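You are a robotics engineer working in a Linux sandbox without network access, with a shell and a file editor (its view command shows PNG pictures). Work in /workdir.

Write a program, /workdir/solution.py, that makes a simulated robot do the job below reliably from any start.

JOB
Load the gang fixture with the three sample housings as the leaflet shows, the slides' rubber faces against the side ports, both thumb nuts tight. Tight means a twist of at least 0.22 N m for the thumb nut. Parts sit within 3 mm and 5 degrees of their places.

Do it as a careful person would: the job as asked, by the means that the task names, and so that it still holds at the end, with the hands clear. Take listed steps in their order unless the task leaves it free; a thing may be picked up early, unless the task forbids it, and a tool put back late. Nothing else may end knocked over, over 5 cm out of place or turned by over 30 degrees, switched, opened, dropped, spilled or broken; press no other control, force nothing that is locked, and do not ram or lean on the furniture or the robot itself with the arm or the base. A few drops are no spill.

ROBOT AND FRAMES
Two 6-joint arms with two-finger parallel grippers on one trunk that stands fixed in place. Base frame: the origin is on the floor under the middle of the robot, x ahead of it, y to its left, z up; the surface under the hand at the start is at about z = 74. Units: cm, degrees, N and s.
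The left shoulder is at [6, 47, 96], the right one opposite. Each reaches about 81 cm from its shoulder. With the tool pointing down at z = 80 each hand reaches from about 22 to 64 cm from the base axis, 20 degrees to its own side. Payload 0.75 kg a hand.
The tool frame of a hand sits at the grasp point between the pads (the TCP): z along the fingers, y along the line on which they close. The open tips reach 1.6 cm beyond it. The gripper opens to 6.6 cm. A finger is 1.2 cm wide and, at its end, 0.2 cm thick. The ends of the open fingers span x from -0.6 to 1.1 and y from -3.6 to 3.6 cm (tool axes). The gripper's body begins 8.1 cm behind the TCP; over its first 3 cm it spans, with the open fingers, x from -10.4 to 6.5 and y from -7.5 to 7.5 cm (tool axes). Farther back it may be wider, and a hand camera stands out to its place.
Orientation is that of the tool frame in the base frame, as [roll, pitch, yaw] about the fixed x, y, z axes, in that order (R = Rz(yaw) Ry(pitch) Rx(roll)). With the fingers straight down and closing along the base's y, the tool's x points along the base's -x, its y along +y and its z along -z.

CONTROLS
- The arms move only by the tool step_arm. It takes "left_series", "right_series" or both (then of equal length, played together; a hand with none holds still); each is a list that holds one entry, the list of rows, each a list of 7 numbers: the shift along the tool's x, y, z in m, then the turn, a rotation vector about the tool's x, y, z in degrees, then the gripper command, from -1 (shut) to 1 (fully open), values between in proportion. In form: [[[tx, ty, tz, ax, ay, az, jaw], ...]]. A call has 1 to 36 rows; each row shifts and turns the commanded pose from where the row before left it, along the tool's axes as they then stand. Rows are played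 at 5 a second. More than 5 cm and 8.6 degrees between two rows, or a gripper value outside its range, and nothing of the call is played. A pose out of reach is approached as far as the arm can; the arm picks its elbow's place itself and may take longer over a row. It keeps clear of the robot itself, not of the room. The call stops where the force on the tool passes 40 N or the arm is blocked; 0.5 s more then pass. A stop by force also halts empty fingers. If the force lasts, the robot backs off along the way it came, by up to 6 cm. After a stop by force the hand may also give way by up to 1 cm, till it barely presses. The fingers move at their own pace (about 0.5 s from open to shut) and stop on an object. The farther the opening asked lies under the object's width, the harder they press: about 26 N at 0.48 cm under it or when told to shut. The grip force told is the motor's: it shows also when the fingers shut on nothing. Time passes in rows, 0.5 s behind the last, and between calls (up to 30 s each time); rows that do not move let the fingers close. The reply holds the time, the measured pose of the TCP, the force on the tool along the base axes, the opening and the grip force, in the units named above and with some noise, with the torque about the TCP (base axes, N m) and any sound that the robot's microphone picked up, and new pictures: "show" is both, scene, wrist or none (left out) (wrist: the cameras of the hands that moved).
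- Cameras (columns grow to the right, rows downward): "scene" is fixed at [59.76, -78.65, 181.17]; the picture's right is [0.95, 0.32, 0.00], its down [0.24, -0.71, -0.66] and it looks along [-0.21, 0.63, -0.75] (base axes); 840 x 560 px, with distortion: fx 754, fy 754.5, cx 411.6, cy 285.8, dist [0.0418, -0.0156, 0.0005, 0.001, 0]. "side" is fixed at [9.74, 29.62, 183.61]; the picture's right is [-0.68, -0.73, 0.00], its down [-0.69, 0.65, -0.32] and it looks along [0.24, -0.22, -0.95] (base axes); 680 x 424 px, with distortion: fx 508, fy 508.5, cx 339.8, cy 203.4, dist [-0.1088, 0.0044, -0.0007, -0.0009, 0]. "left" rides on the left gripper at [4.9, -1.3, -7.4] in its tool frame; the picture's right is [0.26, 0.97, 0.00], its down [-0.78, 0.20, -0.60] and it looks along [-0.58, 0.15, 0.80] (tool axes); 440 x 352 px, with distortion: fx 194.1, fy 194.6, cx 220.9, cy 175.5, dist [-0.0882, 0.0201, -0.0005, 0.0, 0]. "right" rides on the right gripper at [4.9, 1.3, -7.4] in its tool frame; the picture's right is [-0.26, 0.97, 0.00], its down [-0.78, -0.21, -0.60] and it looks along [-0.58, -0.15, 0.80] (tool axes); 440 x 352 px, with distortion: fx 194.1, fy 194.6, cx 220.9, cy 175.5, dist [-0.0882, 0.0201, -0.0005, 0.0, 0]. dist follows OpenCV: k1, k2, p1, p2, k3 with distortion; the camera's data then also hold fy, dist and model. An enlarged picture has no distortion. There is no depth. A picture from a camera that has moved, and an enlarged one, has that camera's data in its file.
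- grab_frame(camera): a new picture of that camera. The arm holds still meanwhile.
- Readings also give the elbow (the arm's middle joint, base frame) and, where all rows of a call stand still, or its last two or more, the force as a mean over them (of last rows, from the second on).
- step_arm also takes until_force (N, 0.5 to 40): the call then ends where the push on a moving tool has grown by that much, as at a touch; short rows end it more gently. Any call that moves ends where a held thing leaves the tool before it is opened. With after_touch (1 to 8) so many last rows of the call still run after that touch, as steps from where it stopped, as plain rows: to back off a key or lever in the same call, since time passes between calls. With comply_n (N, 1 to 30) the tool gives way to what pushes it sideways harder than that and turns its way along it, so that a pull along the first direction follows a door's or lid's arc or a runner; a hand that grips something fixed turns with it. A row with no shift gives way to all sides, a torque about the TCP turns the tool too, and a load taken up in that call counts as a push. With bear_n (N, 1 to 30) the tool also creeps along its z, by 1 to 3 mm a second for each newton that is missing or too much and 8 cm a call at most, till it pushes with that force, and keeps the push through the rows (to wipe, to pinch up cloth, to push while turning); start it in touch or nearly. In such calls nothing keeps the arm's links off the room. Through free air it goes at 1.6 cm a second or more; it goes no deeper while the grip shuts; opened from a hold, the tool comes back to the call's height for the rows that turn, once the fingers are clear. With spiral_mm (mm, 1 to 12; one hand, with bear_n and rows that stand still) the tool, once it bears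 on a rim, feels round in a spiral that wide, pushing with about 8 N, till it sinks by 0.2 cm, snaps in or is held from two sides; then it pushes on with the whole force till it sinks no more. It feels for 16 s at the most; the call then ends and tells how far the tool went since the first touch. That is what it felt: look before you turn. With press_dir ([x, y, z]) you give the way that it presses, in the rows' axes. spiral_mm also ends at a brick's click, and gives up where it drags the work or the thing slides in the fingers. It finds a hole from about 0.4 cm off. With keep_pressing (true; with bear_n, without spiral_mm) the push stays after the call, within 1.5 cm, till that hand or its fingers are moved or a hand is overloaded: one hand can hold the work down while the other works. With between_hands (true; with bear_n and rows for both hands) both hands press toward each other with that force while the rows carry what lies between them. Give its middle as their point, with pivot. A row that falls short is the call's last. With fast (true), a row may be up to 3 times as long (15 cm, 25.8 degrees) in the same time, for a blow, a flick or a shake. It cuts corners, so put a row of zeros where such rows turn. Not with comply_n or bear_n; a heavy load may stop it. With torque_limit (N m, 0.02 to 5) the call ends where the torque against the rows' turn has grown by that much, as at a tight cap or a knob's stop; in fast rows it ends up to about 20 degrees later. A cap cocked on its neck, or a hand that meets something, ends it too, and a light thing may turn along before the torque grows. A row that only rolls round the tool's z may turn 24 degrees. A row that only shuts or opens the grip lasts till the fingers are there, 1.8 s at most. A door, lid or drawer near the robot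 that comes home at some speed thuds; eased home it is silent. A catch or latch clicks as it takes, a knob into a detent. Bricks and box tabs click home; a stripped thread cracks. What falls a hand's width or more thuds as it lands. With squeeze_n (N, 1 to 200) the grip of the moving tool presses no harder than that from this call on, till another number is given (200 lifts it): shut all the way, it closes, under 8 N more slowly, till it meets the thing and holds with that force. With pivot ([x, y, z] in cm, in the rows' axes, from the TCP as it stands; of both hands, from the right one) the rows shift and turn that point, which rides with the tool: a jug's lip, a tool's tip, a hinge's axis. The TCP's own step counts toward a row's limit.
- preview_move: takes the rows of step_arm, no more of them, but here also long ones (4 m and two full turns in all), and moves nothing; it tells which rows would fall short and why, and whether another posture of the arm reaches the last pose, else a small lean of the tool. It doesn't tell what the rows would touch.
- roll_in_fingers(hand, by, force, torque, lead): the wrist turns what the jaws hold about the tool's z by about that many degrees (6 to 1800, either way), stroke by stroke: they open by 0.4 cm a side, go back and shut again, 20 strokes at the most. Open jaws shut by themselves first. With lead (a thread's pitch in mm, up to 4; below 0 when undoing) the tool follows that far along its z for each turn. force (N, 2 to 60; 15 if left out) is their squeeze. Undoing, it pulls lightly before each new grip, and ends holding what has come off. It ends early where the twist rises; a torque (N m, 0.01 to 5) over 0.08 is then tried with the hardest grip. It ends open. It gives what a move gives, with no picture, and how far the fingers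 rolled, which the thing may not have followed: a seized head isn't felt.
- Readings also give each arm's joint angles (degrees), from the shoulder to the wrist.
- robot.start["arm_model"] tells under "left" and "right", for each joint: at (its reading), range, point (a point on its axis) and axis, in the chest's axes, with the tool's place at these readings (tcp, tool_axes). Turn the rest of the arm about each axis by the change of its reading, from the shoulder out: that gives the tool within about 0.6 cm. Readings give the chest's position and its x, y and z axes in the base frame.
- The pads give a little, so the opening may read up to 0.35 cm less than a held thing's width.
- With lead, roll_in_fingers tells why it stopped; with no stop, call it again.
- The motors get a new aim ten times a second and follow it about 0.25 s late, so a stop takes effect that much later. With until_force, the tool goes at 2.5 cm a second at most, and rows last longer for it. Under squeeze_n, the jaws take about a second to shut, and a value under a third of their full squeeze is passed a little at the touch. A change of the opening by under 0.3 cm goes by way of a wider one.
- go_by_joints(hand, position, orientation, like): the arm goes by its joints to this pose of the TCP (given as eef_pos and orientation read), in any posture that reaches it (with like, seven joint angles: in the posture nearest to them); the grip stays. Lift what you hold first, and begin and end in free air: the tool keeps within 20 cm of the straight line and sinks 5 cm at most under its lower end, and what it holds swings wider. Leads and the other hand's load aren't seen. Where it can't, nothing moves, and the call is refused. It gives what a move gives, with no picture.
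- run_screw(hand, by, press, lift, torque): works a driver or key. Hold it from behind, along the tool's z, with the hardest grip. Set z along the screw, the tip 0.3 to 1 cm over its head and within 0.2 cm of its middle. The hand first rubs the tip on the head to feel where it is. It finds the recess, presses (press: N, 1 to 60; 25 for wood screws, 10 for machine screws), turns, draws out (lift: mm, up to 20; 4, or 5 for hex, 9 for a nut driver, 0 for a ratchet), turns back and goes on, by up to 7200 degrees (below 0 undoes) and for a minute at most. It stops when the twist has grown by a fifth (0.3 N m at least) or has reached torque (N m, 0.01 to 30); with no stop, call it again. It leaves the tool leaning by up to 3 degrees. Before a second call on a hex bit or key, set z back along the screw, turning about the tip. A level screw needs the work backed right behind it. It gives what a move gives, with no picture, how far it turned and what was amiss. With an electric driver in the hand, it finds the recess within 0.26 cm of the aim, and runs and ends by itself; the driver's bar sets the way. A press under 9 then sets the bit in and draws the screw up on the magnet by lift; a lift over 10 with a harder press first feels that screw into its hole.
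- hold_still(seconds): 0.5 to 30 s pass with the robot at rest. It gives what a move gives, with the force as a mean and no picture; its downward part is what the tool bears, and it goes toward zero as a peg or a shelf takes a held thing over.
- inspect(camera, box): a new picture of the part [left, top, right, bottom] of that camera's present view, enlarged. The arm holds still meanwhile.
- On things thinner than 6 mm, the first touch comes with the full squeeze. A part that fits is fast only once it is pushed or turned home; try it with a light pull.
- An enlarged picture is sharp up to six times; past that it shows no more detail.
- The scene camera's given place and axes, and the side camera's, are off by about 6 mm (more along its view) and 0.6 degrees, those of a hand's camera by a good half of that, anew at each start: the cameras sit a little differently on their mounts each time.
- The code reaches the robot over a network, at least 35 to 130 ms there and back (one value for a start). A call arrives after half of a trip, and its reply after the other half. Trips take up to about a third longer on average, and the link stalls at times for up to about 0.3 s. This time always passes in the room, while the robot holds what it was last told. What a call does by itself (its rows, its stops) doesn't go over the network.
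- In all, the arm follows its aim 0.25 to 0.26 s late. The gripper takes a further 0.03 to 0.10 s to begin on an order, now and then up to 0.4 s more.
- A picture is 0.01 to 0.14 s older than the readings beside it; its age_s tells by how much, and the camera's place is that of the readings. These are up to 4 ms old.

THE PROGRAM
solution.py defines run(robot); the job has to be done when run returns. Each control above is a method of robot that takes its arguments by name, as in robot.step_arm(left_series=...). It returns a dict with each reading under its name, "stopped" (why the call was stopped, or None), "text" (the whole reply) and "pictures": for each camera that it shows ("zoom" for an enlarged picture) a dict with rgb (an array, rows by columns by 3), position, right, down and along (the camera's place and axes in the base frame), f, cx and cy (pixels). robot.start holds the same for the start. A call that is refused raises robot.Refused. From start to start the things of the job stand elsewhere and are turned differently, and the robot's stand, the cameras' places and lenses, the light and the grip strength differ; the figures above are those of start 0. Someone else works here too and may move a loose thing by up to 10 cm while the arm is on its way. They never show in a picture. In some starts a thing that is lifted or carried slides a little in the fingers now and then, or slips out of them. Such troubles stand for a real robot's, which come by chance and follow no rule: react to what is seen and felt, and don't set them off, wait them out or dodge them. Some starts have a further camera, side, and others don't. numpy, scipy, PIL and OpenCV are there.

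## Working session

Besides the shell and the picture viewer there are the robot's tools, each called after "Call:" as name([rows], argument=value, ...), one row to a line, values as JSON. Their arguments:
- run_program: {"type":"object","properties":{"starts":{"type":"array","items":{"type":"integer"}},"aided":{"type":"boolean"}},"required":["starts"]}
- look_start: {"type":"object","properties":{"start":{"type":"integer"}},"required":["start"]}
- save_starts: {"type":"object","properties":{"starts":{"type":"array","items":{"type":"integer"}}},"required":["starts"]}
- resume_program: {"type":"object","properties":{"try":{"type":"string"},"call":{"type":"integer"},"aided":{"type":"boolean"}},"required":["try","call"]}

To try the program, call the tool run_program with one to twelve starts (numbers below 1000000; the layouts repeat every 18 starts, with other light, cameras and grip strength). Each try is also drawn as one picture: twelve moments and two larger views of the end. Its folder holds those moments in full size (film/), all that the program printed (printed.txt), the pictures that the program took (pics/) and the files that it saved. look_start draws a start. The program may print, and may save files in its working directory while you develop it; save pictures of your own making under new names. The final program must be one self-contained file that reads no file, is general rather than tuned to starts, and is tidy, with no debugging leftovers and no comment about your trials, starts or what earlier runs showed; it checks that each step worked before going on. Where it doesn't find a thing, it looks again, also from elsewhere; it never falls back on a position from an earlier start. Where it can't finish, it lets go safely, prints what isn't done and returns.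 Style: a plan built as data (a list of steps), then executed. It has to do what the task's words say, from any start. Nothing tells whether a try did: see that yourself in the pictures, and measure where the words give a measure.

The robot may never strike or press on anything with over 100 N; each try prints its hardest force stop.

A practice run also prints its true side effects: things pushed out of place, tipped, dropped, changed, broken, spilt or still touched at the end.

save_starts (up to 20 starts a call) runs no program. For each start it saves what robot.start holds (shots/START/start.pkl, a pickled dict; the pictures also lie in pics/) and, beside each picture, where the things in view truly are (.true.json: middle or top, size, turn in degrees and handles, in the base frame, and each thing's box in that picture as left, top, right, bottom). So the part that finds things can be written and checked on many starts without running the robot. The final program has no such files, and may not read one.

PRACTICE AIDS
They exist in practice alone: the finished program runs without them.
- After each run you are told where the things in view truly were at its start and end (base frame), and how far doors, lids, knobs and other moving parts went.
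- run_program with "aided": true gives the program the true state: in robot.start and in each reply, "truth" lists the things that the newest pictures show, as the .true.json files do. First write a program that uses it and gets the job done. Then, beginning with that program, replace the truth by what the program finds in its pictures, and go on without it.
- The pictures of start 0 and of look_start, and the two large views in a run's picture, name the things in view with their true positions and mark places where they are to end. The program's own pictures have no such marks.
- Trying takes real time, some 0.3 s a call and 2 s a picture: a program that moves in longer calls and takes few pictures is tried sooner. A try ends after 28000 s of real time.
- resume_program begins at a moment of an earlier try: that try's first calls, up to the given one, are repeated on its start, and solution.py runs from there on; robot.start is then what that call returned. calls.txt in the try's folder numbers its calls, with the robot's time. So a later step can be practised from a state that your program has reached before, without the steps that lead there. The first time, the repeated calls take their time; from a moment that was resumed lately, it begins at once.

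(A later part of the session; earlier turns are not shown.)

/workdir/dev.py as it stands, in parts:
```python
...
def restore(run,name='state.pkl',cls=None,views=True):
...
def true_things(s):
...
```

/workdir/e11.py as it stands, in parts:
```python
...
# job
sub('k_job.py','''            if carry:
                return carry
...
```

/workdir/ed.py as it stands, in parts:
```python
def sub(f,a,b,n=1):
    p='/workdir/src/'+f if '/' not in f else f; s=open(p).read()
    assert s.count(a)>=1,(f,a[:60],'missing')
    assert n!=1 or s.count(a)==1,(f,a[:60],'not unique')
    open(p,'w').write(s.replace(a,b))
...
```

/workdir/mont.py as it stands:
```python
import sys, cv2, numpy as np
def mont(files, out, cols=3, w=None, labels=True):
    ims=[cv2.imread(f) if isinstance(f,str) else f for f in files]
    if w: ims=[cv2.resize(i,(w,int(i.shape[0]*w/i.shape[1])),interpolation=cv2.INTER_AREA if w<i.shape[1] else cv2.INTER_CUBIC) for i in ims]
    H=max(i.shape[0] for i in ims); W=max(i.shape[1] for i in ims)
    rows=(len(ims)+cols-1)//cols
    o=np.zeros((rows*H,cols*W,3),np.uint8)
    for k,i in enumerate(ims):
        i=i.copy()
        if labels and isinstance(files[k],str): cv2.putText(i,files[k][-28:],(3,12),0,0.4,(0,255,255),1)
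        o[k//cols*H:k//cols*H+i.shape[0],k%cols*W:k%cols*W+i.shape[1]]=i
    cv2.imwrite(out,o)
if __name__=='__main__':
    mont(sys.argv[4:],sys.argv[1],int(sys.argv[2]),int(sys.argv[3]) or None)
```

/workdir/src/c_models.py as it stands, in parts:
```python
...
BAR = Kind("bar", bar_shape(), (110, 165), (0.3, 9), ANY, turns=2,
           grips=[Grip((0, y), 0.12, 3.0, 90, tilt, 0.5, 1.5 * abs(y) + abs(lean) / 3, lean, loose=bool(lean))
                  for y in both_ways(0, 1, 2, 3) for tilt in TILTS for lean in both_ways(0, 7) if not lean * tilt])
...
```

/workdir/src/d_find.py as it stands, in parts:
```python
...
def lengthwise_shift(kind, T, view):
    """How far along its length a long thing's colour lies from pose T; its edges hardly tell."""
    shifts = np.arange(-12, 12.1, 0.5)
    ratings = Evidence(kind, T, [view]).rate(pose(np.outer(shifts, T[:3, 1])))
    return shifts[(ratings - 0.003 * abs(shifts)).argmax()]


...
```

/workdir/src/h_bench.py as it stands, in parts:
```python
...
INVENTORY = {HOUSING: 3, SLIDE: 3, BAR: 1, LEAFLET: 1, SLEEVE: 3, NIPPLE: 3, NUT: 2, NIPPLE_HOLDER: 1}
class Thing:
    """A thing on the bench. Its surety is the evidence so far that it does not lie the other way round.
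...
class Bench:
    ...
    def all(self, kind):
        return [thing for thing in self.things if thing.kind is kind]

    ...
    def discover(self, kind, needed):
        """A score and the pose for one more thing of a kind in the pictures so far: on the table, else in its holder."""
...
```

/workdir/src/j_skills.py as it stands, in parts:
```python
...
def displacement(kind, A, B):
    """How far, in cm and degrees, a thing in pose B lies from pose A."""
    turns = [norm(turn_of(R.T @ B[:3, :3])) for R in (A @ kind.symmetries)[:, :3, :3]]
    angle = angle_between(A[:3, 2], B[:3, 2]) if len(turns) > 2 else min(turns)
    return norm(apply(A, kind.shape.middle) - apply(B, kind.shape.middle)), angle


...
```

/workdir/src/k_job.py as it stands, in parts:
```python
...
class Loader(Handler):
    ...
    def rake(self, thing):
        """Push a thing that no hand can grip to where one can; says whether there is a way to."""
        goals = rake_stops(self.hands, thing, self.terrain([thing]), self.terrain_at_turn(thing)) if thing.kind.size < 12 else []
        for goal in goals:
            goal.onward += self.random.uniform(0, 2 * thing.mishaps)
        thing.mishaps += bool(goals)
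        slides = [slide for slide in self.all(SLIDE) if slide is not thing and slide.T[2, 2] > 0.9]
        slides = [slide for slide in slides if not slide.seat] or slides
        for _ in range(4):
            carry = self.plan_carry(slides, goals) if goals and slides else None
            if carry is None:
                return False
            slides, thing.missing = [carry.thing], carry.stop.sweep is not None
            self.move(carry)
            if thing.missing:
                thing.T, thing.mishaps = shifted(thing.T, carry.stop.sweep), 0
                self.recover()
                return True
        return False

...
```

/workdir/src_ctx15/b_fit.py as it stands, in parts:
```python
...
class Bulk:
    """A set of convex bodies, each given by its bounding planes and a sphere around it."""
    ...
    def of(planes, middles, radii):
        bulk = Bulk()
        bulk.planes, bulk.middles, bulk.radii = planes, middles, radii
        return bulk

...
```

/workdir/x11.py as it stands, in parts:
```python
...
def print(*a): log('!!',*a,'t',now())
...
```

```bash
cd /workdir && cat dev.py && cat t81.py && cat t78.py && cat xlog.py x11.py && ls runs | tail -20
```

```text
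import os
os.environ['OMP_NUM_THREADS']=os.environ['OPENBLAS_NUM_THREADS']='1'
from scipy.optimize import least_squares
import glob, pickle, json, time
for f in sorted(glob.glob('/workdir/src/[a-z]_*.py')): exec(compile(open(f).read(),f,'exec'))
from mont import mont
def overlay(view,shape,T,k=1,col=(0,255,0),im=None,gamma=0.6,step=2.):
    if im is None:
        im=(255*(view.rgb/255.)**gamma).astype(np.uint8)[...,::-1].copy()
        im=cv2.resize(im,None,fx=k,fy=k,interpolation=cv2.INTER_CUBIC)
    _,px,_=shape.visible_edges(view,T,step)
    for u in (px+.5)*k-.5:
        im[int(round(u[1]))%im.shape[0],int(round(u[0]))%im.shape[1]]=col
    return im
def load(p): return pickle.load(open(p,'rb'))
np.set_printoptions(precision=2,suppress=True,linewidth=170)
def bundle(make,P,free,items,reaches=(6,4,3,2,2),psig=0.15,step=4.,verbose=True):
    """items: dicts with view,T,sig ; refines P (dict) and the poses."""
    P=dict(P); P00=dict(P)
    for it in items: it.setdefault('T0',it['T'].copy()); it.setdefault('tw',np.zeros(6))
    for reach in reaches:
        S=make(P); Ss=[make({**P,k:P[k]+1e-5}) for k in free]; n=len(free); N=n+6*len(items)
        blocks=[]
        for i,it in enumerate(items):
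            v,T=it['view'],it['T']; eye=apply(inverse(T),v.eye); sp=step*v.pixel_size(apply(T,S.middle))*1.00137
            X,D=S.edges(eye,sp); keep=v.inside(v.project(apply(T,X)),3)
            keep[keep]=~S.bulk.hides(eye,X[keep])&~v.blockers.hides(v.eye,apply(T,X[keep]))
            px=v.project(apply(T,X[keep])); nr=unit(v.project(apply(T,(X+.01*D)[keep]))-px)[:,::-1]*[1,-1]
            J=np.zeros((len(px),n+6))
            for j,Sj in enumerate(Ss):
                Xj=Sj.edges(eye,sp)[0]
                if len(Xj)==len(X): J[:,j]=((v.project(apply(T,Xj[keep]))-px)*nr).sum(1)/1e-5
            for j in range(6): J[:,n+j]=((v.project(apply(twisted(it['T0'],it['tw']+.001*np.eye(6)[j],it['T0'][:3,3]),X[keep]))-px)*nr).sum(1)/.001
            blocks.append((np.r_[:n,n+6*i:n+6*i+6],J,*v.edge_peaks(px,nr,reach+1,1))); v.blurred={}
            if not len(px): blocks.pop()
        pr=np.r_[np.full(n,psig),np.concatenate([it['sig'] for it in items])]**-2.
        cur=np.r_[[P[k]-P00[k] for k in free],np.concatenate([it['tw'] for it in items])]; d=np.zeros(N)
        for width in np.geomspace(.6*reach,.3*reach,4):
            H=np.diag(pr); g=-pr*cur; sh=[]
            for idx,J,off,st in blocks:
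                miss=off-(J@d[idx])[:,None]; W=st*np.exp(-.5*(miss/width)**2); b=np.arange(len(J)),W.argmax(1); w=W[b]/(2*width)**2
                H[np.ix_(idx,idx)]+=J.T@(J*w[:,None]); g[idx]+=J.T@(w*off[b]); sh.append(((abs(miss[b])<1.1)&(st[b]>.33)).mean())
            d=np.linalg.solve(H,g)
        for j,k in enumerate(free): P[k]+=d[j]
        for i,it in enumerate(items): it['tw']=it['tw']+d[n+6*i:n+6*i+6]; it['T']=twisted(it['T0'],it['tw'],it['T0'][:3,3]); it['share']=sh[i]
        if verbose: print(reach,np.mean(sh))
    sd=np.sqrt(np.diag(np.linalg.inv(H)))
    print(', '.join(f'{k}={P[k]:.3f}'+(f'(?{sd[j]:.2f})' if sd[j]>.02 else '') for j,k in enumerate(free)))
    return P
def log(*a): print(*[round(x, 2) if isinstance(x, float) else x for x in a])
KINDS={k.name:k for k in globals().values() if isinstance(k,Kind)}
class FakeRobot:
    def __init__(s,n=0): s.start=load(f'/workdir/shots/{n}/start.pkl')
    def grab_frame(s,camera): return dict(pictures={camera:s.start['pictures'][camera]})
def restore(run,name='state.pkl',cls=None,views=True):
    S=load(f'/workdir/runs/{run}/{name}'); b=(cls or Bench)(FakeRobot()); H={h.side:h for h in b.hands}
    for k,d in S['hands'].items(): H[k].__dict__.update(d)
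    if run.startswith('016'):
        for h in b.hands: h.stand=shifted(h.stand,0.2*UP)
    if os.path.exists(f'/workdir/runs/{run}/views.pkl') and views:
        F=open(f'/workdir/runs/{run}/views.pkl','rb')
        try:
            while 1: d=pickle.load(F); d['rgb']=cv2.imdecode(d.pop('jpg'),1); S['views'].append(d)
        except EOFError: pass
    for d in S['views']:
        v=View.__new__(View); v.__dict__.update(d); v.hand=H[d['side']]; v.blurred={}; v.blockers=Bulk(); b.views.append(v)
    b.things=[Thing(KINDS[n],T) for n,T,_ in S['things']]; b.extra=S['extra']
    return b
FIX={**{s:(47,11) for s in(0,2,8,9,13,15,16)},**{s:(57,1) for s in(1,3,7,11,14)},5:(52,6),10:(52,6),4:(47,6),6:(47,21),12:(42,6),17:(42,6)}
NAMES={'sample housing':(HOUSING,180),'blanking slide':(SLIDE,90),'clamp bar':(BAR,90),'sealing sleeve':(SLEEVE,0),'test nipple':(NIPPLE,0),'thumb nut':(NUT,0)}
def true_things(s):
    from vis import truth
    out=[]; F=np.r_[FIX[s%18],74]
    for t in truth(s%18):
        if t['name'] in NAMES:
            k,y=NAMES[t['name']]; T=pose(np.r_[t['centre'][:2],t['foot_top_z'][0]]-F,rot_z(t['yaw']+y))
            if t.get('tilt',0)>45: T=pose(np.r_[t['centre'][:2],74]-F,rot_z(t['yaw']+90))@k.rests[1]
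            out.append(Thing(k,T))
    return out
LEAF={1:(12.26,-10.27,3),4:(15.13,13,0),6:(21.8,-10.8,0),9:(20.17,-9.88,-3),13:(20.55,-8.08,1),17:(16.3,1.67,8),0:(16.8,5.2,-2),2:(24.6,-.2,0),3:(16.2,6.2,7),5:(20.2,1.8,-15),7:(18.5,-9.9,3),8:(22.1,8.3,-5),10:(20.3,7.4,-3),11:(24.4,.8,0),12:(21,-2.5,11),14:(21.1,4.8,-8),15:(20.1,4,-2),16:(18,11.4,7)}
def true_bench(s,cls=None):
    s%=18
    b=(cls or Bench)(FakeRobot()); b.surveyed=True
    for h in b.hands: h.stand=pose(-np.r_[FIX[s],74]); h.q=h.rest.copy(); h.keep_elbow_within(SHELF_EDGE-5.5)
    TT=true_things(s); sl=np.array([t.T for t in TT if t.kind is SLIDE]); L=LEAF[s]
    for t in TT:
        if t.T[2,2]<.5: t.T=twisted(t.T,np.r_[0,0,0,0,0,180.],t.middle)
    b.things+=TT+[Thing(LEAFLET,pose([*L[:2],0],rot_z(L[2]))),Thing(SLIDE_HOLDER,pose(sl[:,:3,3].mean(0)*[1,1,0],sl[0,:3,:3])),Thing(NIPPLE_HOLDER,pose([-1.4,-32.1,0] if s==4 else [2,-33,0]))]
    return b
class Obj: pass
def part_views(kind):
    out=[]
    for d in load('/workdir/tmp/parts.pkl'):
        if d['fitted'][0]==kind:
            v=View.__new__(View); v.__dict__.update(d); v.rgb=cv2.imdecode(d['png'],1); v.blockers=Bulk.of(*d['fitted'][3]); v.hand=Obj(); v.hand.table_colour=d['table']; v.hand.tool=d['tool']; out.append(v)
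    return out
from dev import *
b=restore('045_start94'); views=b.views[:24]
b.things=[t for t in b.things if t.kind is not NIPPLE_HOLDER]
print([(t.kind.name,t.T[:3,3]) for t in b.things if t.kind is NIPPLE])
area=[[-2,-37],[9,-27]]
b.expose(views)
for level in (0,0.8):
    for rest in shifted(np.array(NIPPLE.rests),level*UP):
        print(level,[(round(r,2),T[:3,3]) for r,T in Evidence(NIPPLE,rest,views).search(area,2)])
    print(recognise(NIPPLE,area,views,b.bulk(),level))
near=nearest_views(views,np.array([[3.5,-31.8,2.6]]))
ims=[]
for v in near:
    im=overlay(v,NIPPLE.shape,pose([3.5,-31.8,.8]),4,step=1); u=(v.project(np.array([[3.5,-31.8,2.6]]))[0]*4).astype(int)
    im=cv2.copyMakeBorder(im,150,150,150,150,0); ims.append(im[u[1]:u[1]+300,u[0]:u[0]+300])
cv2.imwrite('tmp/show.png',np.hstack(ims))
from dev import *
b0=restore('045_start89')
b=restore('045_start89','step18.pkl',Loader,views=False); b.surveyed=True
h=b.hands[0]; bar=b.all(BAR)[0]
bar.T=pose([7.95,29.02,0.1],rot_z(179+90))
print(bar.corners.min(0),bar.corners.max(0))
c=b.plan_carry([bar],[Stop(b.seats['bar'].T,b.seats['bar'])])
print(c.hand.side,c.cost,h.joints(c.pick))
h.load=bar; bar.grip=c.grip.settled; bar.held=inverse(bar.grip.T); h.width=3; h.opening=0
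h.q=h.joints(above(h,c.pick,0.7+2.5,9))[0]
goal=h.joints(above(h,c.target@inverse(bar.held),c.stop.rise+2.8,11))[0]
print(h.q,goal)
way=find_route(h,goal,b.terrain([bar]))
P=h.paced(np.array([h.q,*way]),3.6)
for q in P: print(q,h.true_pose(q)[:3,3])


import pickle, time, builtins, resource
_LOG = open("log.txt", "w")
np.set_printoptions(precision=2, suppress=True, linewidth=200)
def log(*a):
    builtins.print(*[round(x, 2) if isinstance(x, float) else x for x in a], file=_LOG, flush=True)
RECENT, COUNT = [], [0]
_VIEWS = open("views.pkl", "wb")
def flush_views(keep):
    while len(RECENT) > keep:
        v=RECENT.pop(0); d={k:x for k,x in v.__dict__.items() if k not in('hand','blockers','blurred','rgb')}; d['side']=v.hand.side
        d['fitted']=d['fitted'][:3]+((d['fitted'][3].planes.astype('f4'),d['fitted'][3].middles,d['fitted'][3].radii),) if 'fitted' in d else None
        if d['fitted'] is None: del d['fitted']
        d['jpg']=cv2.imencode('.png',v.rgb)[1]; pickle.dump(d,_VIEWS); _VIEWS.flush()
_snap = Hand.snap
def snap(self, points=None):
    flush_views(0)
    v = _snap(self, points); RECENT.append(v); v.number = COUNT[0]; COUNT[0] += 1; return v
Hand.snap = snap
def dump(b, name, extra=None):
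    flush_views(0)
    H={h.side:{k:getattr(h,k) for k in('stand','errors','doubt','mount','nominal','sightings','table_colour','q')} for h in b.hands}
    pickle.dump(dict(views=[],hands=H,extra=extra,things=[(t.kind.name,t.T,t.seat) for t in b.things]),open(name,'wb'))
import os, re, glob, traceback
KINDS={k.name:k for k in list(globals().values()) if isinstance(k,Kind)}
TRUE_NAMES={'sample housing':'housing','blanking slide':'slide','clamp bar':'bar','sealing sleeve':'sleeve','test nipple':'nipple','thumb nut':'nut'}
FIX={**{s:(47,11) for s in(0,2,8,9,13,15,16)},**{s:(57,1) for s in(1,3,7,11,14)},5:(52,6),10:(52,6),4:(47,6),6:(47,21),12:(42,6),17:(42,6)}
def save_state(b,name,step):
    H={h.side:{k:getattr(h,k) for k in('stand','errors','doubt','mount','nominal','sightings','table_colour','sag','slack','aim','command','in_step','opening')} for h in b.hands}
    W={t.seat.name:(t.wrench.hand.side,t.wrench.tool,t.wrench.turns) for t in b.things if t.wrench and t.seat}
    pickle.dump(dict(hands=H,step=step,views=[],extra=None,t=b.hands[0].reply['t'],wrenches=W,things=[(t.kind.name,t.T,t.seat and t.seat.name) for t in b.things]),open(name,'wb'))
def load_state(b,path,keys=None):
    S=pickle.load(open(path,'rb'))
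    for h in b.hands: h.__dict__.update({k:v for k,v in S['hands'][h.side].items() if k!='q'})
    for h in b.hands: h.keep_elbow_within(SHELF_EDGE-5.5)
    b.things=[Thing(KINDS[n],T) for n,T,_ in S['things']]; b.surveyed=True
    for t,(n,T,seat) in zip(b.things,S['things']):
        if seat: t.seat=b.seats[seat]; t.seat.thing=t
        if seat in S.get('wrenches',{}):
            side,tool,turns=S['wrenches'][seat]; t.wrench=Wrench(b.hands[side=='right'],tool); t.wrench.turns=turns; t.grip=NUT.grips[-1]
    return S.get('step',0)
def true_near(b,thing,every=False):
    tr=b.robot.grab_frame(camera='scene').get('truth')
    if not tr: return
    O=np.r_[FIX[b.start%18],74]
    L=sorted([x for x in tr if TRUE_NAMES.get(x['name'])==thing.kind.name],key=lambda x:norm(x['centre']-O-thing.middle))
    for x in L[:3 if every else 1]:
        log('      TRUTH',thing.kind.name,'centre',np.array(x['centre'])-O,'believed',thing.middle,'foot',round(x['foot_top_z'][0]-74,2),'yaw',x['yaw'],'tilt',x['tilt'])
_move=Loader.move
def move(self,carry):
    try: _move(self,carry)
    except Trouble: true_near(self,carry.thing,True); raise
    true_near(self,carry.thing)
Loader.move=move
_print=builtins.print
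def print(*a): log('!!',*a,'t',now())
def now(): return max(h.reply['t'] for h in B.hands)
_search=Loader.search
def search(self,thing,seats):
    try: _search(self,thing,seats)
    finally: true_near(self,thing,True)
Loader.search=search
def run(robot):
    global B
    start=int(re.search(r'start(\d+)',os.getcwd()).group(1)) if 'start' in os.getcwd() else None
    log(os.getcwd())
    B=b=Loader(robot); first=0; b.start=start
    try:
        old=sorted(glob.glob(f'/workdir/runs/*_start{start}/step3.pkl'))[::-1]
        old=[o for o in old if int(o.split('/')[3][:3])>30]+sorted(glob.glob(f'/workdir/runs/017_start{start}/state.pkl'))
        if RESUME: first=load_state(b,RESUME)+SHIFT
        elif old and REUSE:
            keep=[{k:getattr(h,k) for k in('sag','slack','aim','command','in_step','opening')} for h in b.hands]
            load_state(b,old[0]); first=3
            for h,k in zip(b.hands,keep): h.__dict__.update(k)
        for k,(step,*a) in enumerate(PLAN):
            if k<first or k>=LAST: continue
            log('STEP',k,step.__name__,*a,'t',now(),'cpu',time.process_time(),'MB',resource.getrusage(0).ru_maxrss>>10)
            if k>2: save_state(b,f'step{k}.pkl',k)
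            if not b.do(step,*a): _print('FAILED step',k,*a); log('FAILED'); break
        else: _print('DONE'); log('DONE',now())
    except Exception:
        log(traceback.format_exc()); _print(traceback.format_exc()[-300:])
    finally:
        for t in b.things: t.seat=None
        dump(b,'state.pkl')
RESUME=None; LAST=99; SHIFT=0; REUSE=True
043_start83
044_start61
044_start63
044_start66
044_start68
044_start69
044_start70
045_start84
045_start85
045_start86
045_start87
045_start88
045_start89
045_start90
045_start91
045_start92
045_start93
045_start94
045_start95
046_start89
```

```bash
cd /workdir && cat src/h_bench.py
```

```text
# ---------------------------------------------------------------- the bench as the robot knows it

SHELF_EDGE = 53
WALLS = Bulk([box_corners((-60, 45), (61, 70), (0, 90)), box_corners((-60, -12.5), (SHELF_EDGE, 70), (0, 90))])
UNSURVEYED = Bulk([box_corners((-26, 45), (-66, 60), (0, 15)),
                   np.vstack([box_corners((9, 45), (-45, 45), (0,)), box_corners((24, 45), (-45, 45), (27,))])])
ROBOT_PLATE = Bulk([box_corners((-20, 17.8), (-65, 65), (77, 83.6))])
SCORE = itemgetter(0)
INVENTORY = {HOUSING: 3, SLIDE: 3, BAR: 1, LEAFLET: 1, SLEEVE: 3, NIPPLE: 3, NUT: 2, NIPPLE_HOLDER: 1}


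class Thing:
    """A thing on the bench. Its surety is the evidence so far that it does not lie the other way round.

    Mishaps count the vain tries to pick it up, blurs the pictures in which it did not show clearly.
    """

    SURE = 0.3

    def __init__(self, kind, T):
        self.kind, self.T, self.missing, self.mishaps, self.blurs = kind, T, False, 0, 0
        self.surety = 0.1 if kind.small else self.SURE
        self.held = self.grip = self.seat = self.wrench = None

    def lost(self, why):
        """Note that the thing's place is no longer known; gives the trouble to raise."""
        if self.seat and self.seat.thing is self:
            self.seat.thing = None
        self.held, self.seat, self.missing = None, None, True
        return Trouble(f"a {self.kind.name} {why}")

    @property
    def middle(self):
        return apply(self.T, self.kind.shape.middle)

    @property
    def corners(self):
        return apply(self.T, self.kind.shape.corners)


class Bench:
    """Keeps track of the things, and moves the hands among them to look."""

    def __init__(self, robot):
        self.hands = [Hand(robot, side) for side in ("left", "right")]
        self.things, self.views, self.surveyed = [Thing(FIXTURE, pose())], [], False
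        self.random = np.random.default_rng(1)

    def all(self, kind):
        return [thing for thing in self.things if thing.kind is kind]

    def bulk(self, without=()):
        return sum((thing.kind.shape.bulk.at(thing.T) for thing in self.things
                    if thing not in without and not thing.missing), Bulk())

    def room(self):
        return WALLS + ROBOT_PLATE.at(self.hands[0].base())

    def terrain(self, without=(), unknown=True):
        bulk = self.bulk(without) + self.room()
        return Terrain(bulk + UNSURVEYED if unknown and not self.surveyed else bulk)

    def expose(self, views, without=()):
        """Give the views their cameras' true places, and all that may hide something in them."""
        others = self.bulk(without)
        for view in views:
            tool = view.hand.true_pose(view.q)
            view.T, view.blockers = tool @ view.hand.mount, view.hand.fingers(view.width).at(tool) + others
        return views

    def travel(self, hand, goal):
        """Take a hand through free air to these joint readings, after the other hand has made room."""
        for other in self.hands:
            if other is not hand and abs(other.q - other.rest).max() > 8:
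                self.travel_alone(other, other.rest)
        self.travel_alone(hand, goal)

    def travel_alone(self, hand, goal):
        if not hand.in_step:
            hand.synchronise()
        hand.follow(find_route(hand, goal, self.terrain([hand.load])), 3.6)

    def viewpoints(self, hand, lowest):
        """Some random joint readings, with their tool poses, at which the hand looks down from free air."""
        q = self.random.uniform([-75, 2, 30, -55, 22, -130], [75, 55, 120, 55, 112, 130], (20000, 6))
        tools = hand.true_pose(q)
        cameras = tools @ hand.mount
        keep = (abs(tools[:, 2, 3] - lowest - 5) < 5) & (tools[:, 2, 2] < -0.6) & (cameras[:, 2, 2] < -0.55)
        keep &= (abs(tools[:, 1, 3]) < 45) & (tools[:, 0, 3] > -32) & (q[:, 0] < hand.HIGH[0] - 5)
        keep[keep] = self.terrain().gaps(tools[keep], gripper(hand.sign, hand.OPEN).body, 2)[0] > 3
        return q[keep], tools[keep]

    def look_from(self, hand, q, points=None):
        """A picture, past the open fingers of an empty hand, from these joint readings."""
        hand.opening = hand.OPEN
        self.travel(hand, q)
        return hand.snap(points)

    def calibrate(self, hand):
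        """Look at the fixture from several sides till the arm's true kinematics are known."""
        if hand is not self.hands[0]:
            hand.stand = self.hands[0].base()
        views, failures, centre = [], 0, 3 * UP
        for _ in range(24):
            q, tools = self.viewpoints(hand, 28 if len(hand.sightings) < 2 else 20)
            shown = hand.would_see(tools, FIXTURE.probes(pose())[0] * (1.0 if hand.sightings else 1.6)).mean(1)
            J = hand.slopes(q, centre) / np.repeat([0.06, 0.15], 3)[:, None]
            gains = np.linalg.slogdet(np.eye(6) + J @ hand.doubt @ np.swapaxes(J, 1, 2))[1] * bool(hand.sightings)
            gains += 8 * shown - 0.1 * np.linalg.norm(tools[:, :3, 3] - centre, axis=1) - abs(q - hand.q).max(1) / 120
            views.append(self.look_from(hand, q[gains.argmax()]))
            if len(views) == 1:
                hand.learn_mount(views)
            hand.table_colour = table_colour(self.expose(views, self.things))
            if hand.sightings:
                fit = fit_shape(views[-1:], FIXTURE.shape, pose(), hand.spread(hand.q, centre), centre, tries=150)
            else:
                fit = self.first_sighting(views[-1], centre)
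            log(hand.side, "calibration view", hand.q, fit.share, fit.count)
            if fit.share > 0.55 and fit.count > 100:
                hand.sight(views[-1], fit)
                failures = 0
            elif (failures := failures + 1) % 3 == 0:
                hand.sightings = []
                hand.calibrate()
            if len(hand.sightings) == 7:
                hand.learn_mount(views)
                hand.calibrate()
                hand.keep_elbow_within(SHELF_EDGE - 5.5)
                self.views += views
                return
        raise Trouble(f"the {hand.side} camera does not find the fixture")

    def first_sighting(self, view, centre):
        """Search a whole picture for the fixture: roughly by its dark nests, then by its edges."""
        places = grid([[-20, -25], [20, 25]], 1.0)
        place = places[Evidence(NEST_BLOCK, pose(), [view]).rate(pose(places)).argmax()]
        ray, spread = unit(place + centre - view.eye), np.diag([1, 1, 1, 2, 2, 3.0]) ** 2
        spread[:3, :3] += 4 * np.outer(ray, ray)
        fits = [fit_shape([view], FIXTURE.shape, pose(start), spread, start + centre, tries=200)
                for start in place + grid([[-6, -7.5], [7, 8]], 3.0)]
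        return max(fits, key=lambda fit: fit.share * (fit.count > 100))

    def scan(self, hand, area, count, earlier=()):
        """Take pictures of an area of the table, each of what the ones before have shown least."""
        points = grid(area, max(1.5, np.ptp(area, axis=0).max() / 18))
        points[:, 2] = self.terrain(unknown=False).heights(points) + 1
        points = points[points[:, 2] < (14 if self.surveyed else 2.5)]
        views, tried = list(earlier), np.zeros(len(points))
        for _ in range(count):
            seen = sum(view.sees(points) * nearness(view.eye, points) for view in self.expose(views))
            q, tools = (part[:600] for part in self.viewpoints(hand, 19))
            shown = hand.would_see(tools, points) * nearness((tools @ hand.mount)[:, None, :3, 3], points)
            best = (shown @ np.exp(-seen - tried) * (1 - abs(q - hand.q).max(1) / 600)).argmax()
            views.append(self.look_from(hand, q[best]))
            tried += shown[best] / 2
        return views[len(earlier):]

    def discover(self, kind, needed):
        """A score and the pose for one more thing of a kind in the pictures so far: on the table, else in its holder."""
        area, others = [[10, -20], [32, 20]] if kind is LEAFLET else WORK_AREA, self.bulk(self.all(HOLDERS.get(kind)))
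        score, T = recognise(kind, area, self.expose(self.views), others)
        if kind.small and kind in HOLDERS:
            score, T = max((score, T), recognise(kind, area, self.views, others, HOLDER_FLOOR), key=SCORE)
        if kind.small and score > needed - 0.15 and (score < needed or T[2, 2] < 0.9):
            score, T = max((score, T), self.study(kind, T, self.views), key=SCORE)
        return score, T

    def survey(self):
        """Look over the table, again and from elsewhere if need be, till all things on it are known."""
        for needed in (0.7, 0.65, 0.6):
            for hand in self.hands:
                half = np.array([[-24.0, -10], [24, 50]]) * [1, -hand.sign]
                self.views += self.scan(hand, np.sort(half, axis=0), 5, self.views)
            for kind, count in INVENTORY.items():
                while len(self.all(kind)) < count:
                    score, T = self.discover(kind, needed)
                    if score < needed:
                        break
                    self.things.append(Thing(kind, T))
            missing = [kind for kind, count in INVENTORY.items() if len(self.all(kind)) < count]
            if not missing:
                break
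        if any(kind.grips for kind in missing):
            raise Trouble("not all found: " + ", ".join(kind.name for kind in missing))
        for slide in self.all(SLIDE):
            self.find_rubber(slide, self.views)
        slides = np.array([slide.T for slide in self.all(SLIDE)])
        self.things.append(Thing(SLIDE_HOLDER, pose(slides[:, :3, 3].mean(0) * [1, 1, 0], slides[0, :3, :3])))
        self.surveyed = True

    def guesses(self, kind, last, area, views, seats):
        """Scores and poses, the best first, for a thing last known in this pose: at rest, aslant or in a seat."""
        others = self.bulk(self.all(HOLDERS.get(kind)))
        found = [recognise(kind, area, self.expose(views), others, enough=np.inf)]
        if found[0][0] < 1:
            found += [recognise(kind, area, views, others, level, np.inf) for level in self.ledges(kind, area)]
            likely = [last] + ([seat.T for seat in seats] if kind.small else [T for score, T in found[:2] if score > 0.2])
            found += [recognise_aslant(kind, T, views) for T in likely] + [judge(kind, seat.T, views) for seat in seats]
        log("   guesses", kind.name, [round(float(pair[0]), 2) for pair in found])
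        return sorted(found, key=SCORE, reverse=True)

    def study(self, kind, T, views, seats=()):
        """A score and the pose, after a close look, for a thing that the views seem to show in pose T."""
        views += self.expose([self.look_at(apply(T, kind.shape.corners))])
        if not kind.small:
            return judge(kind, T, views)[0], T
        return self.guesses(kind, T, apply(T, kind.shape.middle)[:2] + [[-2], [2]], views[-1:], seats)[0]

    def search(self, thing, seats):
        """Look for a missing thing in ever wider areas around its last known place, and in these seats."""
        kind, views, last = thing.kind, [], thing.middle
        hands = sorted(self.hands, key=lambda hand: norm(apply(hand.base(), hand.shoulder) - last))
        for radius, counts, needed in ((8, (2, 0), 0.9), (14, (2, 2), 0.85), (28, (4, 3), 0.8), (99, (5, 5), 0.75)):
            area = np.clip([last[:2] - radius, last[:2] + radius], *WORK_AREA)
            for hand, count in zip(hands, counts):
                views += self.scan(hand, area, 0 if hand.load else count, views)
            log("   search", kind.name, radius)
            for score, T in self.guesses(kind, thing.T, area, views, seats)[:2]:
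                if score > 0.6 and (score < 1 or kind.small):
                    score, T = self.study(kind, T, views, seats)
                if score > needed - 0.1 * kind.small:
                    log("   found", T[:3, 2:].T.ravel())
                    thing.T, thing.missing, thing.surety = T, False, Thing(kind, T).surety
                    if kind is SLIDE and not self.find_rubber(thing, views, ends=2):
                        thing.surety = 0.0
                    return
        raise Trouble(f"a {kind.name} is not to be found", 5)

    def look_at(self, points, along=-UP, without=()):
        """An enlarged picture of these points, by the hand that can best look at them about along this direction."""
        middle, bulk, choices = points.mean(0), self.bulk(without), []
        for hand in self.hands:
            q, tools = self.viewpoints(hand, 17)
            eyes = (tools @ hand.mount)[:, :3, 3]
            shown = hand.would_see(tools, spread_out(points, 12)).mean(1)
            merits = shown * nearness(eyes, middle) * (1 + unit(middle - eyes) @ along)
            choices += [(merits[k] * (1.1 - bulk.hides(eyes[k], points).mean()), hand, q[k])
                        for k in np.argsort(-merits)[:25] if not hand.load]
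        _, hand, q = max(choices, key=SCORE)
        return self.look_from(hand, q, middle + 1.2 * (points - middle))

    def ledges(self, kind, area):
        """The heights of the flat tops in an area that a thing may have fallen on, and on which it would show."""
        heights = self.terrain().heights(grid(area, 0.5))
        levels = (PLATE,) if kind is NUT else (PLATE, FLOOR, 3.2)
        return [level for level in levels if (abs(heights - level) < 0.4).sum() > 30]

    def find_rubber(self, slide, views, ends=1):
        """Turn a slide's pose so that its rubber lies where the views show it; says whether they do show it."""
        self.expose(views, [slide])
        poses = [slide.T @ end @ pose(R=rot_z(yaw)) for end in (pose(), end_over(10.6))[:ends] for yaw in (0, 180)]
        shown = np.array([rubber_shown(T, views) for T in poses])
        slide.T = poses[(np.minimum(shown, 0.6) + 0.3 * np.maximum(shown, 0) + [0.1 * T[2, 2] for T in poses]).argmax()]
        log("   rubber", shown, slide.T[:3, :3:2].T.ravel())
        return shown.max() > 0.3

    def look_for_rubber(self, slide):
        """Look at a standing slide from both sides, to see on which face and at which end its rubber is."""
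        views = []
        for face in (slide.T, slide.T @ pose(R=rot_z(180))):
            views.append(self.look_at(slide.corners, 3 * face[:3, 0], [slide]))
            if self.find_rubber(slide, views, ends=2):
                break
        slide.surety = Thing.SURE
```

```bash
cd /workdir && nproc && python3 - <<'E'
from ed import *
sub('k_job.py','''        thing.mishaps += bool(goals)
''','')
sub('k_job.py','''            slides, thing.missing = [carry.thing], carry.stop.sweep is not None
''','''            slides, thing.missing, thing.mishaps = [carry.thing], carry.stop.sweep is not None, thing.mishaps + 1
''')
E
cat > t82.py <<'E'
from dev import *
import sys
log=lambda *a:None
# discover on recorded survey views
for run in sys.argv[1:]:
    b=restore(run); b.views=b.views[:24]; known=[t for t in b.things]
    b.things=b.things[:1]
    b.study=lambda kind,T,views,seats=(): (print('   study',kind.name,T[:3,3],round(T[2,2],2)),(0,T))[1]
    t0=time.time()
    for kind,count in INVENTORY.items():
        while len(b.all(kind))<count:
            score,T=b.discover(kind,0.7)
            if kind.small or score<0.8: print(run,kind.name,round(score,2),T[:3,3],round(T[2,2],2))
            if score<0.7: break
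            b.things.append(Thing(kind,T))
    print('time',time.time()-t0)
E
(python3 t82.py 045_start94 > tmp/a.txt 2>&1 &  python3 t82.py 045_start95 > tmp/b.txt 2>&1 & python3 t82.py 045_start90 > tmp/c.txt 2>&1 ; wait); grep -v "candidate\|judge" tmp/a.txt tmp/b.txt tmp/c.txt -h
```

```text
2
045_start94 sleeve 0.96 [ 12.1  -20.54   0.  ] 1.0
045_start94 sleeve 0.88 [-19.41  -3.33   0.  ] 1.0
045_start94 sleeve 0.79 [ 13.67 -36.2    0.  ] 1.0
045_start94 nipple 0.87 [-12.55 -35.24   0.07] 1.0
045_start94 nipple 0.81 [-11.23 -30.78   0.  ] 1.0
045_start94 nipple 0.72 [  3.52 -31.74   0.98] 1.0
045_start94 nut 1.13 [-18.9   36.16   0.  ] 1.0
045_start94 nut 1.12 [-17.78  25.66   0.  ] 1.0
time 62.77326703071594
045_start95 slide 0.78 [  3.88 -24.47   0.6 ] 1.0
045_start95 slide 0.77 [  8.69 -24.06   0.57] 1.0
045_start95 slide 0.77 [ -0.99 -24.72   0.47] 1.0
045_start95 sleeve 0.81 [-11.99 -26.64   0.  ] 1.0
045_start95 sleeve 0.82 [-18.14 -41.03   0.  ] 1.0
045_start95 sleeve 0.37 [  1.81 -44.96   0.  ] 1.0
045_start95 nipple 0.92 [11.85 -7.72  0.8 ] 1.0
045_start95 nipple 0.75 [-17.39 -22.64   0.  ] 1.0
   study nipple [ -8.69 -35.23   0.  ] 1.0
045_start95 nipple 0.7 [ -8.69 -35.23   0.  ] 1.0
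045_start95 nut 1.08 [-14.45  22.35   0.  ] 1.0
045_start95 nut 0.97 [-15.94  32.38   0.  ] 1.0
time 46.18431043624878
045_start90 sleeve 0.93 [  5.06 -26.11   0.  ] 1.0
045_start90 sleeve 0.9 [-18.32 -21.33   0.  ] 1.0
045_start90 sleeve 0.9 [-19.25 -13.68   0.  ] 1.0
045_start90 nipple 0.98 [-11.6  -32.71   0.02] 1.0
045_start90 nipple 0.93 [-12.46 -39.99   0.05] 1.0
045_start90 nipple 0.85 [ 17.61 -23.4    0.  ] 1.0
045_start90 nut 1.12 [-13.03  34.9    0.  ] 1.0
045_start90 nut 1.08 [-13.12  23.89   0.  ] 1.0
time 40.821138858795166
```

```bash
cd /workdir && cat > t83.py <<'E'
from dev import *
import sys
for run in sorted(os.path.basename(p) for p in glob.glob('runs/04[45]_start*')):
    try: b=restore(run)
    except Exception as e: print(run,e); continue
    for v in b.views:
        f=getattr(v,'fitted',None)
        if f and f[0]=='bar' and f[2][2,3]<1.0 and v.width>3.3:
            v.blockers=Bulk.of(*f[3])
            print(run,v.number,f[2][:3,3],'moved',round(displacement(BAR,f[1],f[2])[0],2),'shift',lengthwise_shift(BAR,f[2],v))
E
python3 t83.py
```

```text
045_start84 24 [-15.55   9.08  -0.08] moved 2.16 shift -3.5
045_start84 25 [-13.7    8.58  -0.01] moved 1.92 shift -8.0
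045_start85 105 [-17.26   2.53  -0.11] moved 0.13 shift -12.0
045_start86 24 [-14.23  -2.32   0.02] moved 0.07 shift 1.5
045_start86 26 [-14.38  10.9   -0.05] moved 0.16 shift -8.5
045_start86 114 [-14.36  10.73  -0.14] moved 0.19 shift 4.5
045_start87 24 [-12.14  10.57  -0.09] moved 0.14 shift 1.0
045_start87 26 [-17.48   6.42  -0.11] moved 0.13 shift 1.5
045_start87 120 [-17.51   6.41  -0.14] moved 0.04 shift -0.5
045_start88 24 [-22.33   0.87   0.16] moved 0.17 shift 1.5
045_start88 26 [-17.51   3.45  -0.02] moved 0.06 shift 0.0
045_start88 112 [-17.49   3.45  -0.03] moved 0.02 shift 1.0
045_start89 26 [-18.69   1.59   0.01] moved 0.04 shift 1.0
045_start89 28 [-16.09   5.2   -0.09] moved 0.24 shift 0.5
045_start89 88 [-18.99   5.92  -0.04] moved 2.99 shift 8.5
045_start89 91 [-19.97  -1.28  -0.04] moved 0.05 shift 1.0
045_start89 93 [ 7.95 29.02  0.12] moved 0.13 shift 0.0
045_start89 94 [ 7.93 29.02  0.21] moved 0.09 shift 0.5
045_start90 24 [-13.55  -0.9   -0.03] moved 0.14 shift 1.5
045_start90 26 [-17.43   3.42  -0.05] moved 0.12 shift 0.0
045_start90 84 [-17.42   3.44  -0.04] moved 0.02 shift 1.5
045_start91 36 [-14.96  -0.66  -0.03] moved 0.11 shift 2.0
045_start91 38 [-12.9   18.55  -0.14] moved 0.18 shift -4.5
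045_start91 116 [-13.01  18.5   -0.2 ] moved 0.13 shift -3.5
045_start92 24 [-14.07 -10.2   -0.07] moved 0.14 shift -2.0
045_start92 26 [-17.72  -5.51  -0.05] moved 0.22 shift -1.0
045_start92 87 [-17.7   -5.52  -0.06] moved 0.02 shift 0.0
045_start93 25 [-13.95  -0.19  -0.02] moved 0.29 shift 3.5
045_start93 27 [-13.08  20.03  -0.14] moved 0.16 shift -10.0
```

```bash
cd /workdir && cat src/d_find.py && python3 - <<'E'
from dev import *
for s in (94,95,90):
    print(s,[(t.kind.name,t.T[:3,3].round(1).tolist(),round(t.T[2,2])) for t in true_things(s) if t.kind.small])
E
grep -v "candidate\|judge" -c tmp/b.txt; grep -n "nipple" runs/045_start95/log.txt | head -20; cat tmp/b.txt | grep nipple
```

```text
# ---------------------------------------------------------------- finding things by colour and shape

TABLE_EDGE = -25.0
WORK_AREA = np.array([[TABLE_EDGE, -52], [32, 49]])


def grid(area, step):
    """Points on the table, step apart."""
    x, y = np.meshgrid(*(np.arange(low, high, step) for low, high in np.transpose(area)))
    return np.stack([x.ravel(), y.ravel(), np.zeros(x.size)], 1)


def table_colour(views):
    points = grid(WORK_AREA * [0.8, 0.9], 2.0)
    seen = [sample(view.rgb, view.project(points[view.sees(points)])) for view in views if view.sees(points).any()]
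    return np.log(np.percentile(np.vstack(seen), 58, axis=0) + 8).astype(np.float32)


class Evidence:
    """Where some pictures show the colour of a kind of thing that rests in a given way."""

    def __init__(self, kind, rest, views):
        self.kind, self.rest, self.views, self.images = kind, rest, views, []
        self.inside, self.beside = kind.probes(rest)
        for view in views:
            image = kind.tint(view.colours(view.hand.table_colour))
            pixels = np.stack(np.meshgrid(*(np.linspace(0, n - 1, n // 6) for n in view.size)), -1)
            ends = view.on_level(pixels, self.inside[:, 2].mean()).reshape(-1, 3)
            hidden = view.blockers.hides(view.eye, ends).reshape(pixels.shape[:2])
            image[cv2.resize(hidden.astype(np.float32), tuple(view.size)) > 0.2] = np.nan
            self.images.append(np.pad(image, 1, constant_values=np.nan))

    def at(self, points):
        """For each picture, how well these points show the colour; NaN where it doesn't show them."""
        values = []
        for view, image in zip(self.views, self.images):
            pixels = np.clip(view.project(points) + 1.5, 0, view.size + 1).astype(int)
            values.append(image[pixels[..., 1], pixels[..., 0]])
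        return np.array(values)

    def cover(self, points):
        values = self.at(points)
        counts = np.isfinite(values).sum(0)
        shares = np.nansum(values, 0) / (counts + 0.01)
        return (shares ** 2.5).sum(-1) / np.sqrt((counts > 0).sum(-1) * points.shape[-2] + 0.01)

    def rate(self, places):
        """How well the colour fills the thing at these places, less how much of it lies beside."""
        spill = np.nan_to_num(np.fmin.reduce(self.at(apply_each(places, self.beside))))
        return self.cover(apply_each(places, self.inside)) - spill.mean(-1)

    def search(self, area, count):
        """The best few distinct poses in which the thing could rest within the area, with their ratings."""
        kind, random = self.kind, np.random.default_rng(0)
        step, widest = min(0.45 + 0.06 * kind.size, 1.5), (20 if kind is LEAFLET else 180)
        seeds = grid(area, step)
        covers = self.cover(seeds[:, None] + self.inside[:10] * UP)
        seeds = seeds[covers > max(0.1, np.sort(covers)[-500:][0])]
        turning = len(kind.symmetries) < 3 or abs(self.rest[2, 2]) < 0.9
        turn_step = (10 if kind.size > 20 else 20 if kind.size > 5 else 45) * turning
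        places = pose(seeds[:, None], rot_z(np.arange(-widest, widest, turn_step) if turning else [0.0])).reshape(-1, 4, 4)
        ratings = np.concatenate([[]] + [self.rate(places[k:k + 1000]) for k in range(0, len(places), 1000)])
        found = []
        while len(found) < count and ratings.max(initial=0) > 0.1:
            first = T = places[ratings.argmax()]
            for scale in (1, 0.7, 0.4, 0.2):
                steps = np.vstack([np.zeros(4), scale * random.normal(size=(30, 4))])
                trials = T @ pose(steps[:, :3] * [0.6 * step, 0.6 * step, 0], rot_z(steps[:, 3] * turn_step / 2))
                rated = self.rate(trials)
                T = trials[rated.argmax()]
            found.append((float(rated.max()), T @ self.rest))
            for near in (first, T):
                alike = abs(places[:, :3, 0] @ near[:3, 0]) > 0.8
                ratings[alike & (np.linalg.norm(places[:, :3, 3] - near[:3, 3], axis=1) < 2.1 * step)] = 0
        return found


def nearness(eye, points):
    return np.minimum(1, 34 / np.linalg.norm(points - eye, axis=-1)) ** 3


def nearest_views(views, points):
    return sorted(views, key=lambda view: -view.f[0] * view.sees(points) @ nearness(view.eye, points))[:4]


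def recognise(kind, area, views, others, level=0.0, enough=0.9):
    """A score and the pose for the most convincing thing of a kind that the views show at rest, clear of the others."""
    best, best_score, best_rating = None, 0.0, 0.0
    shift, swing = 0.3 + 0.025 * kind.size, 3 + 3 * (kind.size < 20) + 8 * kind.small
    for rest in shifted(np.array(kind.rests), level * UP):
        evidence, upright = Evidence(kind, rest, views), rest[2, 2] > 0.99
        grounded = kind.small and not (upright and kind in HOLDERS)
        for rating, rough in evidence.search(area, 8 if kind.size < 40 else 14):
            if rating < best_rating - 0.1:
                break
            near = nearest_views(views, apply(rough @ inverse(rest), evidence.inside))
            for flip in (0, 180) if kind is HOUSING or abs(rest[2, 2]) < 0.5 else (0,):
                start = twisted(rough, np.r_[0, 0, 0, 0, 0, flip], apply(rough, kind.shape.middle))
                fit = fit_shape(near, kind.shape, start, [shift, shift, 0.12 if grounded else 0.3, 0.4, 0.4, swing], tries=100)
                place = fit.T @ inverse(rest)
                rating, convincing = float(evidence.rate(place[None])[0]), fit.share > 0.55 and fit.count > 20
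                score = fit.share + 0.3 * (rating - (not convincing) - grounded * max(abs(place[2, 3]) - 0.15, 0))
                score -= 0.06 * (kind.small and not upright)
                inside = apply(place, evidence.inside)
                clear = (others.gaps(inside, 1) < 0).mean() < 0.15
                borne = level < 1 or (others.gaps(inside * (X + Y) + (level - 0.3) * UP, 1) < 0).mean() > 0.15
                if score > 0.7 and clear: log("   candidate", kind.name, fit.T[:3, 3], round(fit.T[2, 2]), round(heading(fit.T[:, 0])), rating, fit.share, fit.count, score, borne)
                if clear and borne and score > best_score:
                    flat = pose(place[:3, 3] * [1, 1, place[2, 3] > 0 and not grounded], rot_z(heading(place[:, 0])))
                    best, best_score, best_rating = flat @ rest, score, rating * convincing
        if best_score > enough:
            break
    return best_score, best


def judge(kind, T, views):
    """A score and the fitted pose for a thing that lies about as in pose T."""
    views = nearest_views(views, apply(T, kind.shape.corners))
    fit = fit_shape(views, kind.shape, T, [0.25, 0.25, 0.3, 3, 3, 3], tries=100)
    rating = float(Evidence(kind, fit.T, views).rate(pose()[None])[0])
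    log("   judge", kind.name, fit.T[:3, 3], rating, fit.share, fit.count)
    sunk = max(-0.15 - apply(fit.T, kind.shape.corners)[:, 2].min(), 0)
    return fit.share + 0.3 * (rating - sunk - (fit.count < 20 or rating < 0.1)), fit.T


def recognise_aslant(kind, T, views):
    """A score and the pose for a thing that leans on something, somewhere about the pose T."""
    near, middle = nearest_views(views, apply(T, kind.shape.corners)), apply(T, kind.shape.middle)
    hunt, turns = (swing_shape, [16, 16, 4]) if kind.small else (hunt_shape, [90, 90, 50])
    return judge(kind, hunt(near, kind.shape, T, np.diag([0.4, 0.4, 0.6, *turns]), middle).T, views)


def lengthwise_shift(kind, T, view):
    """How far along its length a long thing's colour lies from pose T; its edges hardly tell."""
    shifts = np.arange(-12, 12.1, 0.5)
    ratings = Evidence(kind, T, [view]).rate(pose(np.outer(shifts, T[:3, 1])))
    return shifts[(ratings - 0.003 * abs(shifts)).argmax()]


RUBBER = 1.2 * circle(8) @ rot_y(90) + [-0.66, 0, 7]


def rubber_shown(T, views):
    """From -1 (red) to 1 (black): what the views show where a slide in this pose has its rubber."""
    spot, votes = apply(T, RUBBER), [0.0]
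    for view in views:
        seen = view.sees(spot) & (unit(spot - view.eye) @ T[:3, 0] > 0.25)
        if seen.any():
            colours = view.colours(view.hand.table_colour)
            votes += list(sample(NUT.tint(colours) - SLIDE.tint(colours), view.project(spot[seen])).ravel())
    return float(np.mean(votes))
94 [('sleeve', [13.7, -36.3, 0.0], 1), ('nipple', [3.5, -31.8, 0.8], 1), ('sleeve', [12.1, -20.6, 0.0], 1), ('nipple', [-11.2, -30.7, 0.0], 1), ('sleeve', [-19.3, -3.4, 0.0], 1), ('nipple', [-12.6, -35.2, 0.0], 1), ('nut', [-17.7, 25.6, 0.0], 1), ('nut', [-18.9, 36.1, 0.0], 1)]
95 [('sleeve', [2.1, -44.7, 0.0], 1), ('nipple', [-8.4, -35.1, 0.0], 1), ('sleeve', [-11.8, -26.5, 0.0], 1), ('nipple', [-17.2, -22.6, 0.0], 1), ('sleeve', [-17.9, -40.9, 0.0], 1), ('nipple', [11.9, -7.9, 0.0], 1), ('nut', [-14.5, 22.2, 0.0], 1), ('nut', [-16.0, 32.2, 0.0], 1)]
90 [('sleeve', [-19.2, -13.7, 0.0], 1), ('nipple', [-12.4, -40.0, 0.0], 1), ('sleeve', [-18.2, -21.3, 0.0], 1), ('nipple', [17.6, -23.3, 0.0], 1), ('sleeve', [5.1, -26.1, 0.0], 1), ('nipple', [-11.5, -32.6, 0.0], 1), ('nut', [-13.1, 23.8, 0.0], 1), ('nut', [-13.1, 34.8, 0.0], 1)]
13
46:   candidate nipple [11.88 -8.16 -0.07] 1 0 0.45 0.78 44.79 0.91 True
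47:   candidate nipple [-17.39 -22.64  -0.03] 1 0 0.51 0.6 47.44 0.75 True
48:   candidate nipple [-17.39 -22.64  -0.03] 1 0 0.5 0.6 47.44 0.75 True
52:   candidate nipple holder [  1.82 -33.18  -0.09] 1 0 0.67 0.73 199.6 0.93 True
53:   candidate nipple holder [  1.81 -33.22  -0.03] 1 0 0.68 0.75 191.6 0.95 True
58:   candidate nipple [ -8.69 -35.23  -0.03] 1 0 0.41 0.58 39.25 0.71 True
63:STEP 4 fetch sleeve nipple t 218.1 cpu 48.93 MB 302
92:   search nipple 8
93:   judge nipple [11.79 -8.12  0.12] 0.5 0.69 15.19
94:   guesses nipple [0.58, 0.0, 0.0, 0.54]
95:   search nipple 14
96:   candidate nipple [11.87 -7.94 -0.18] 1 0 0.61 0.64 26.1 0.82 True
97:   candidate nipple [10.45 -8.4   1.14] 0 25 0.61 0.58 22.62 0.71 True
98:   candidate nipple [12.65 -5.77  1.1 ] 0 -109 0.63 0.59 24.64 0.72 True
99:   candidate nipple [11.77 -8.06  3.63] -1 -180 0.62 0.6 27.82 0.72 True
100:   candidate nipple [11.76 -8.07  3.64] -1 -180 0.62 0.61 28.48 0.74 True
101:   candidate nipple [10.2  -9.97  2.5 ] 0 52 0.49 0.63 28.33 0.72 False
102:   candidate nipple [ 10.15 -10.09   2.54] 0 48 0.5 0.66 30.08 0.75 False
103:   judge nipple [12.36 -7.1   0.12] 0.54 0.73 28.3
104:   guesses nipple [0.82, 0.0, 0.0, 0.0, 0.9]
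   candidate nipple [11.88 -8.16 -0.07] 1 0 0.45 0.78 44.79 0.91 True
   candidate nipple [-17.39 -22.64  -0.03] 1 0 0.51 0.6 47.44 0.75 True
   candidate nipple [11.85 -7.71  0.39] 1 0 0.42 0.79 54.13 0.92 True
045_start95 nipple 0.92 [11.85 -7.72  0.8 ] 1.0
   candidate nipple [-17.39 -22.64  -0.03] 1 0 0.5 0.6 47.44 0.75 True
045_start95 nipple 0.75 [-17.39 -22.64   0.  ] 1.0
   study nipple [ -8.69 -35.23   0.  ] 1.0
045_start95 nipple 0.7 [ -8.69 -35.23   0.  ] 1.0
   candidate nipple holder [  1.82 -33.18  -0.09] 1 0 0.67 0.73 199.6 0.93 True
   candidate nipple holder [  1.81 -33.22  -0.03] 1 0 0.68 0.75 191.6 0.95 True
```

```bash
cd /workdir && cat t64.py && python3 t64.py 045_start86 24 26 114 && cp tmp/show.png tmp/s1.png && python3 t64.py 045_start84 24 25 && cp tmp/show.png tmp/s2.png; grep -n "BAR\b\|def bar" src/c_models.py
```

```text
from dev import *
import sys
run=sys.argv[1]; nums=list(map(int,sys.argv[2:]))
S=load(f'runs/{run}/state.pkl'); print({k:np.exp(d['table_colour'])-8 for k,d in S['hands'].items()})
F=open(f'runs/{run}/views.pkl','rb'); ims=[]
while len(ims)<len(nums):
    d=pickle.load(F)
    if d['number'] in nums: im=cv2.resize(cv2.imdecode(d['jpg'],1)[...,::-1].copy(),(440,352)); cv2.putText(im,f"{d['number']} {d['side']}",(5,20),0,.7,(0,255,255),2); ims.append(im)
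while len(ims)%3: ims.append(0*ims[0])
cv2.imwrite('tmp/show.png',np.vstack([np.hstack(ims[i:i+3]) for i in range(0,len(ims),3)]))
{'left': array([134., 138., 141.], dtype=float32), 'right': array([127., 124., 118.], dtype=float32)}
{'left': array([132., 141., 149.], dtype=float32), 'right': array([121., 120., 122.], dtype=float32)}
100:def bar_shape():
277:BAR = Kind("bar", bar_shape(), (110, 165), (0.3, 9), ANY, turns=2,
```

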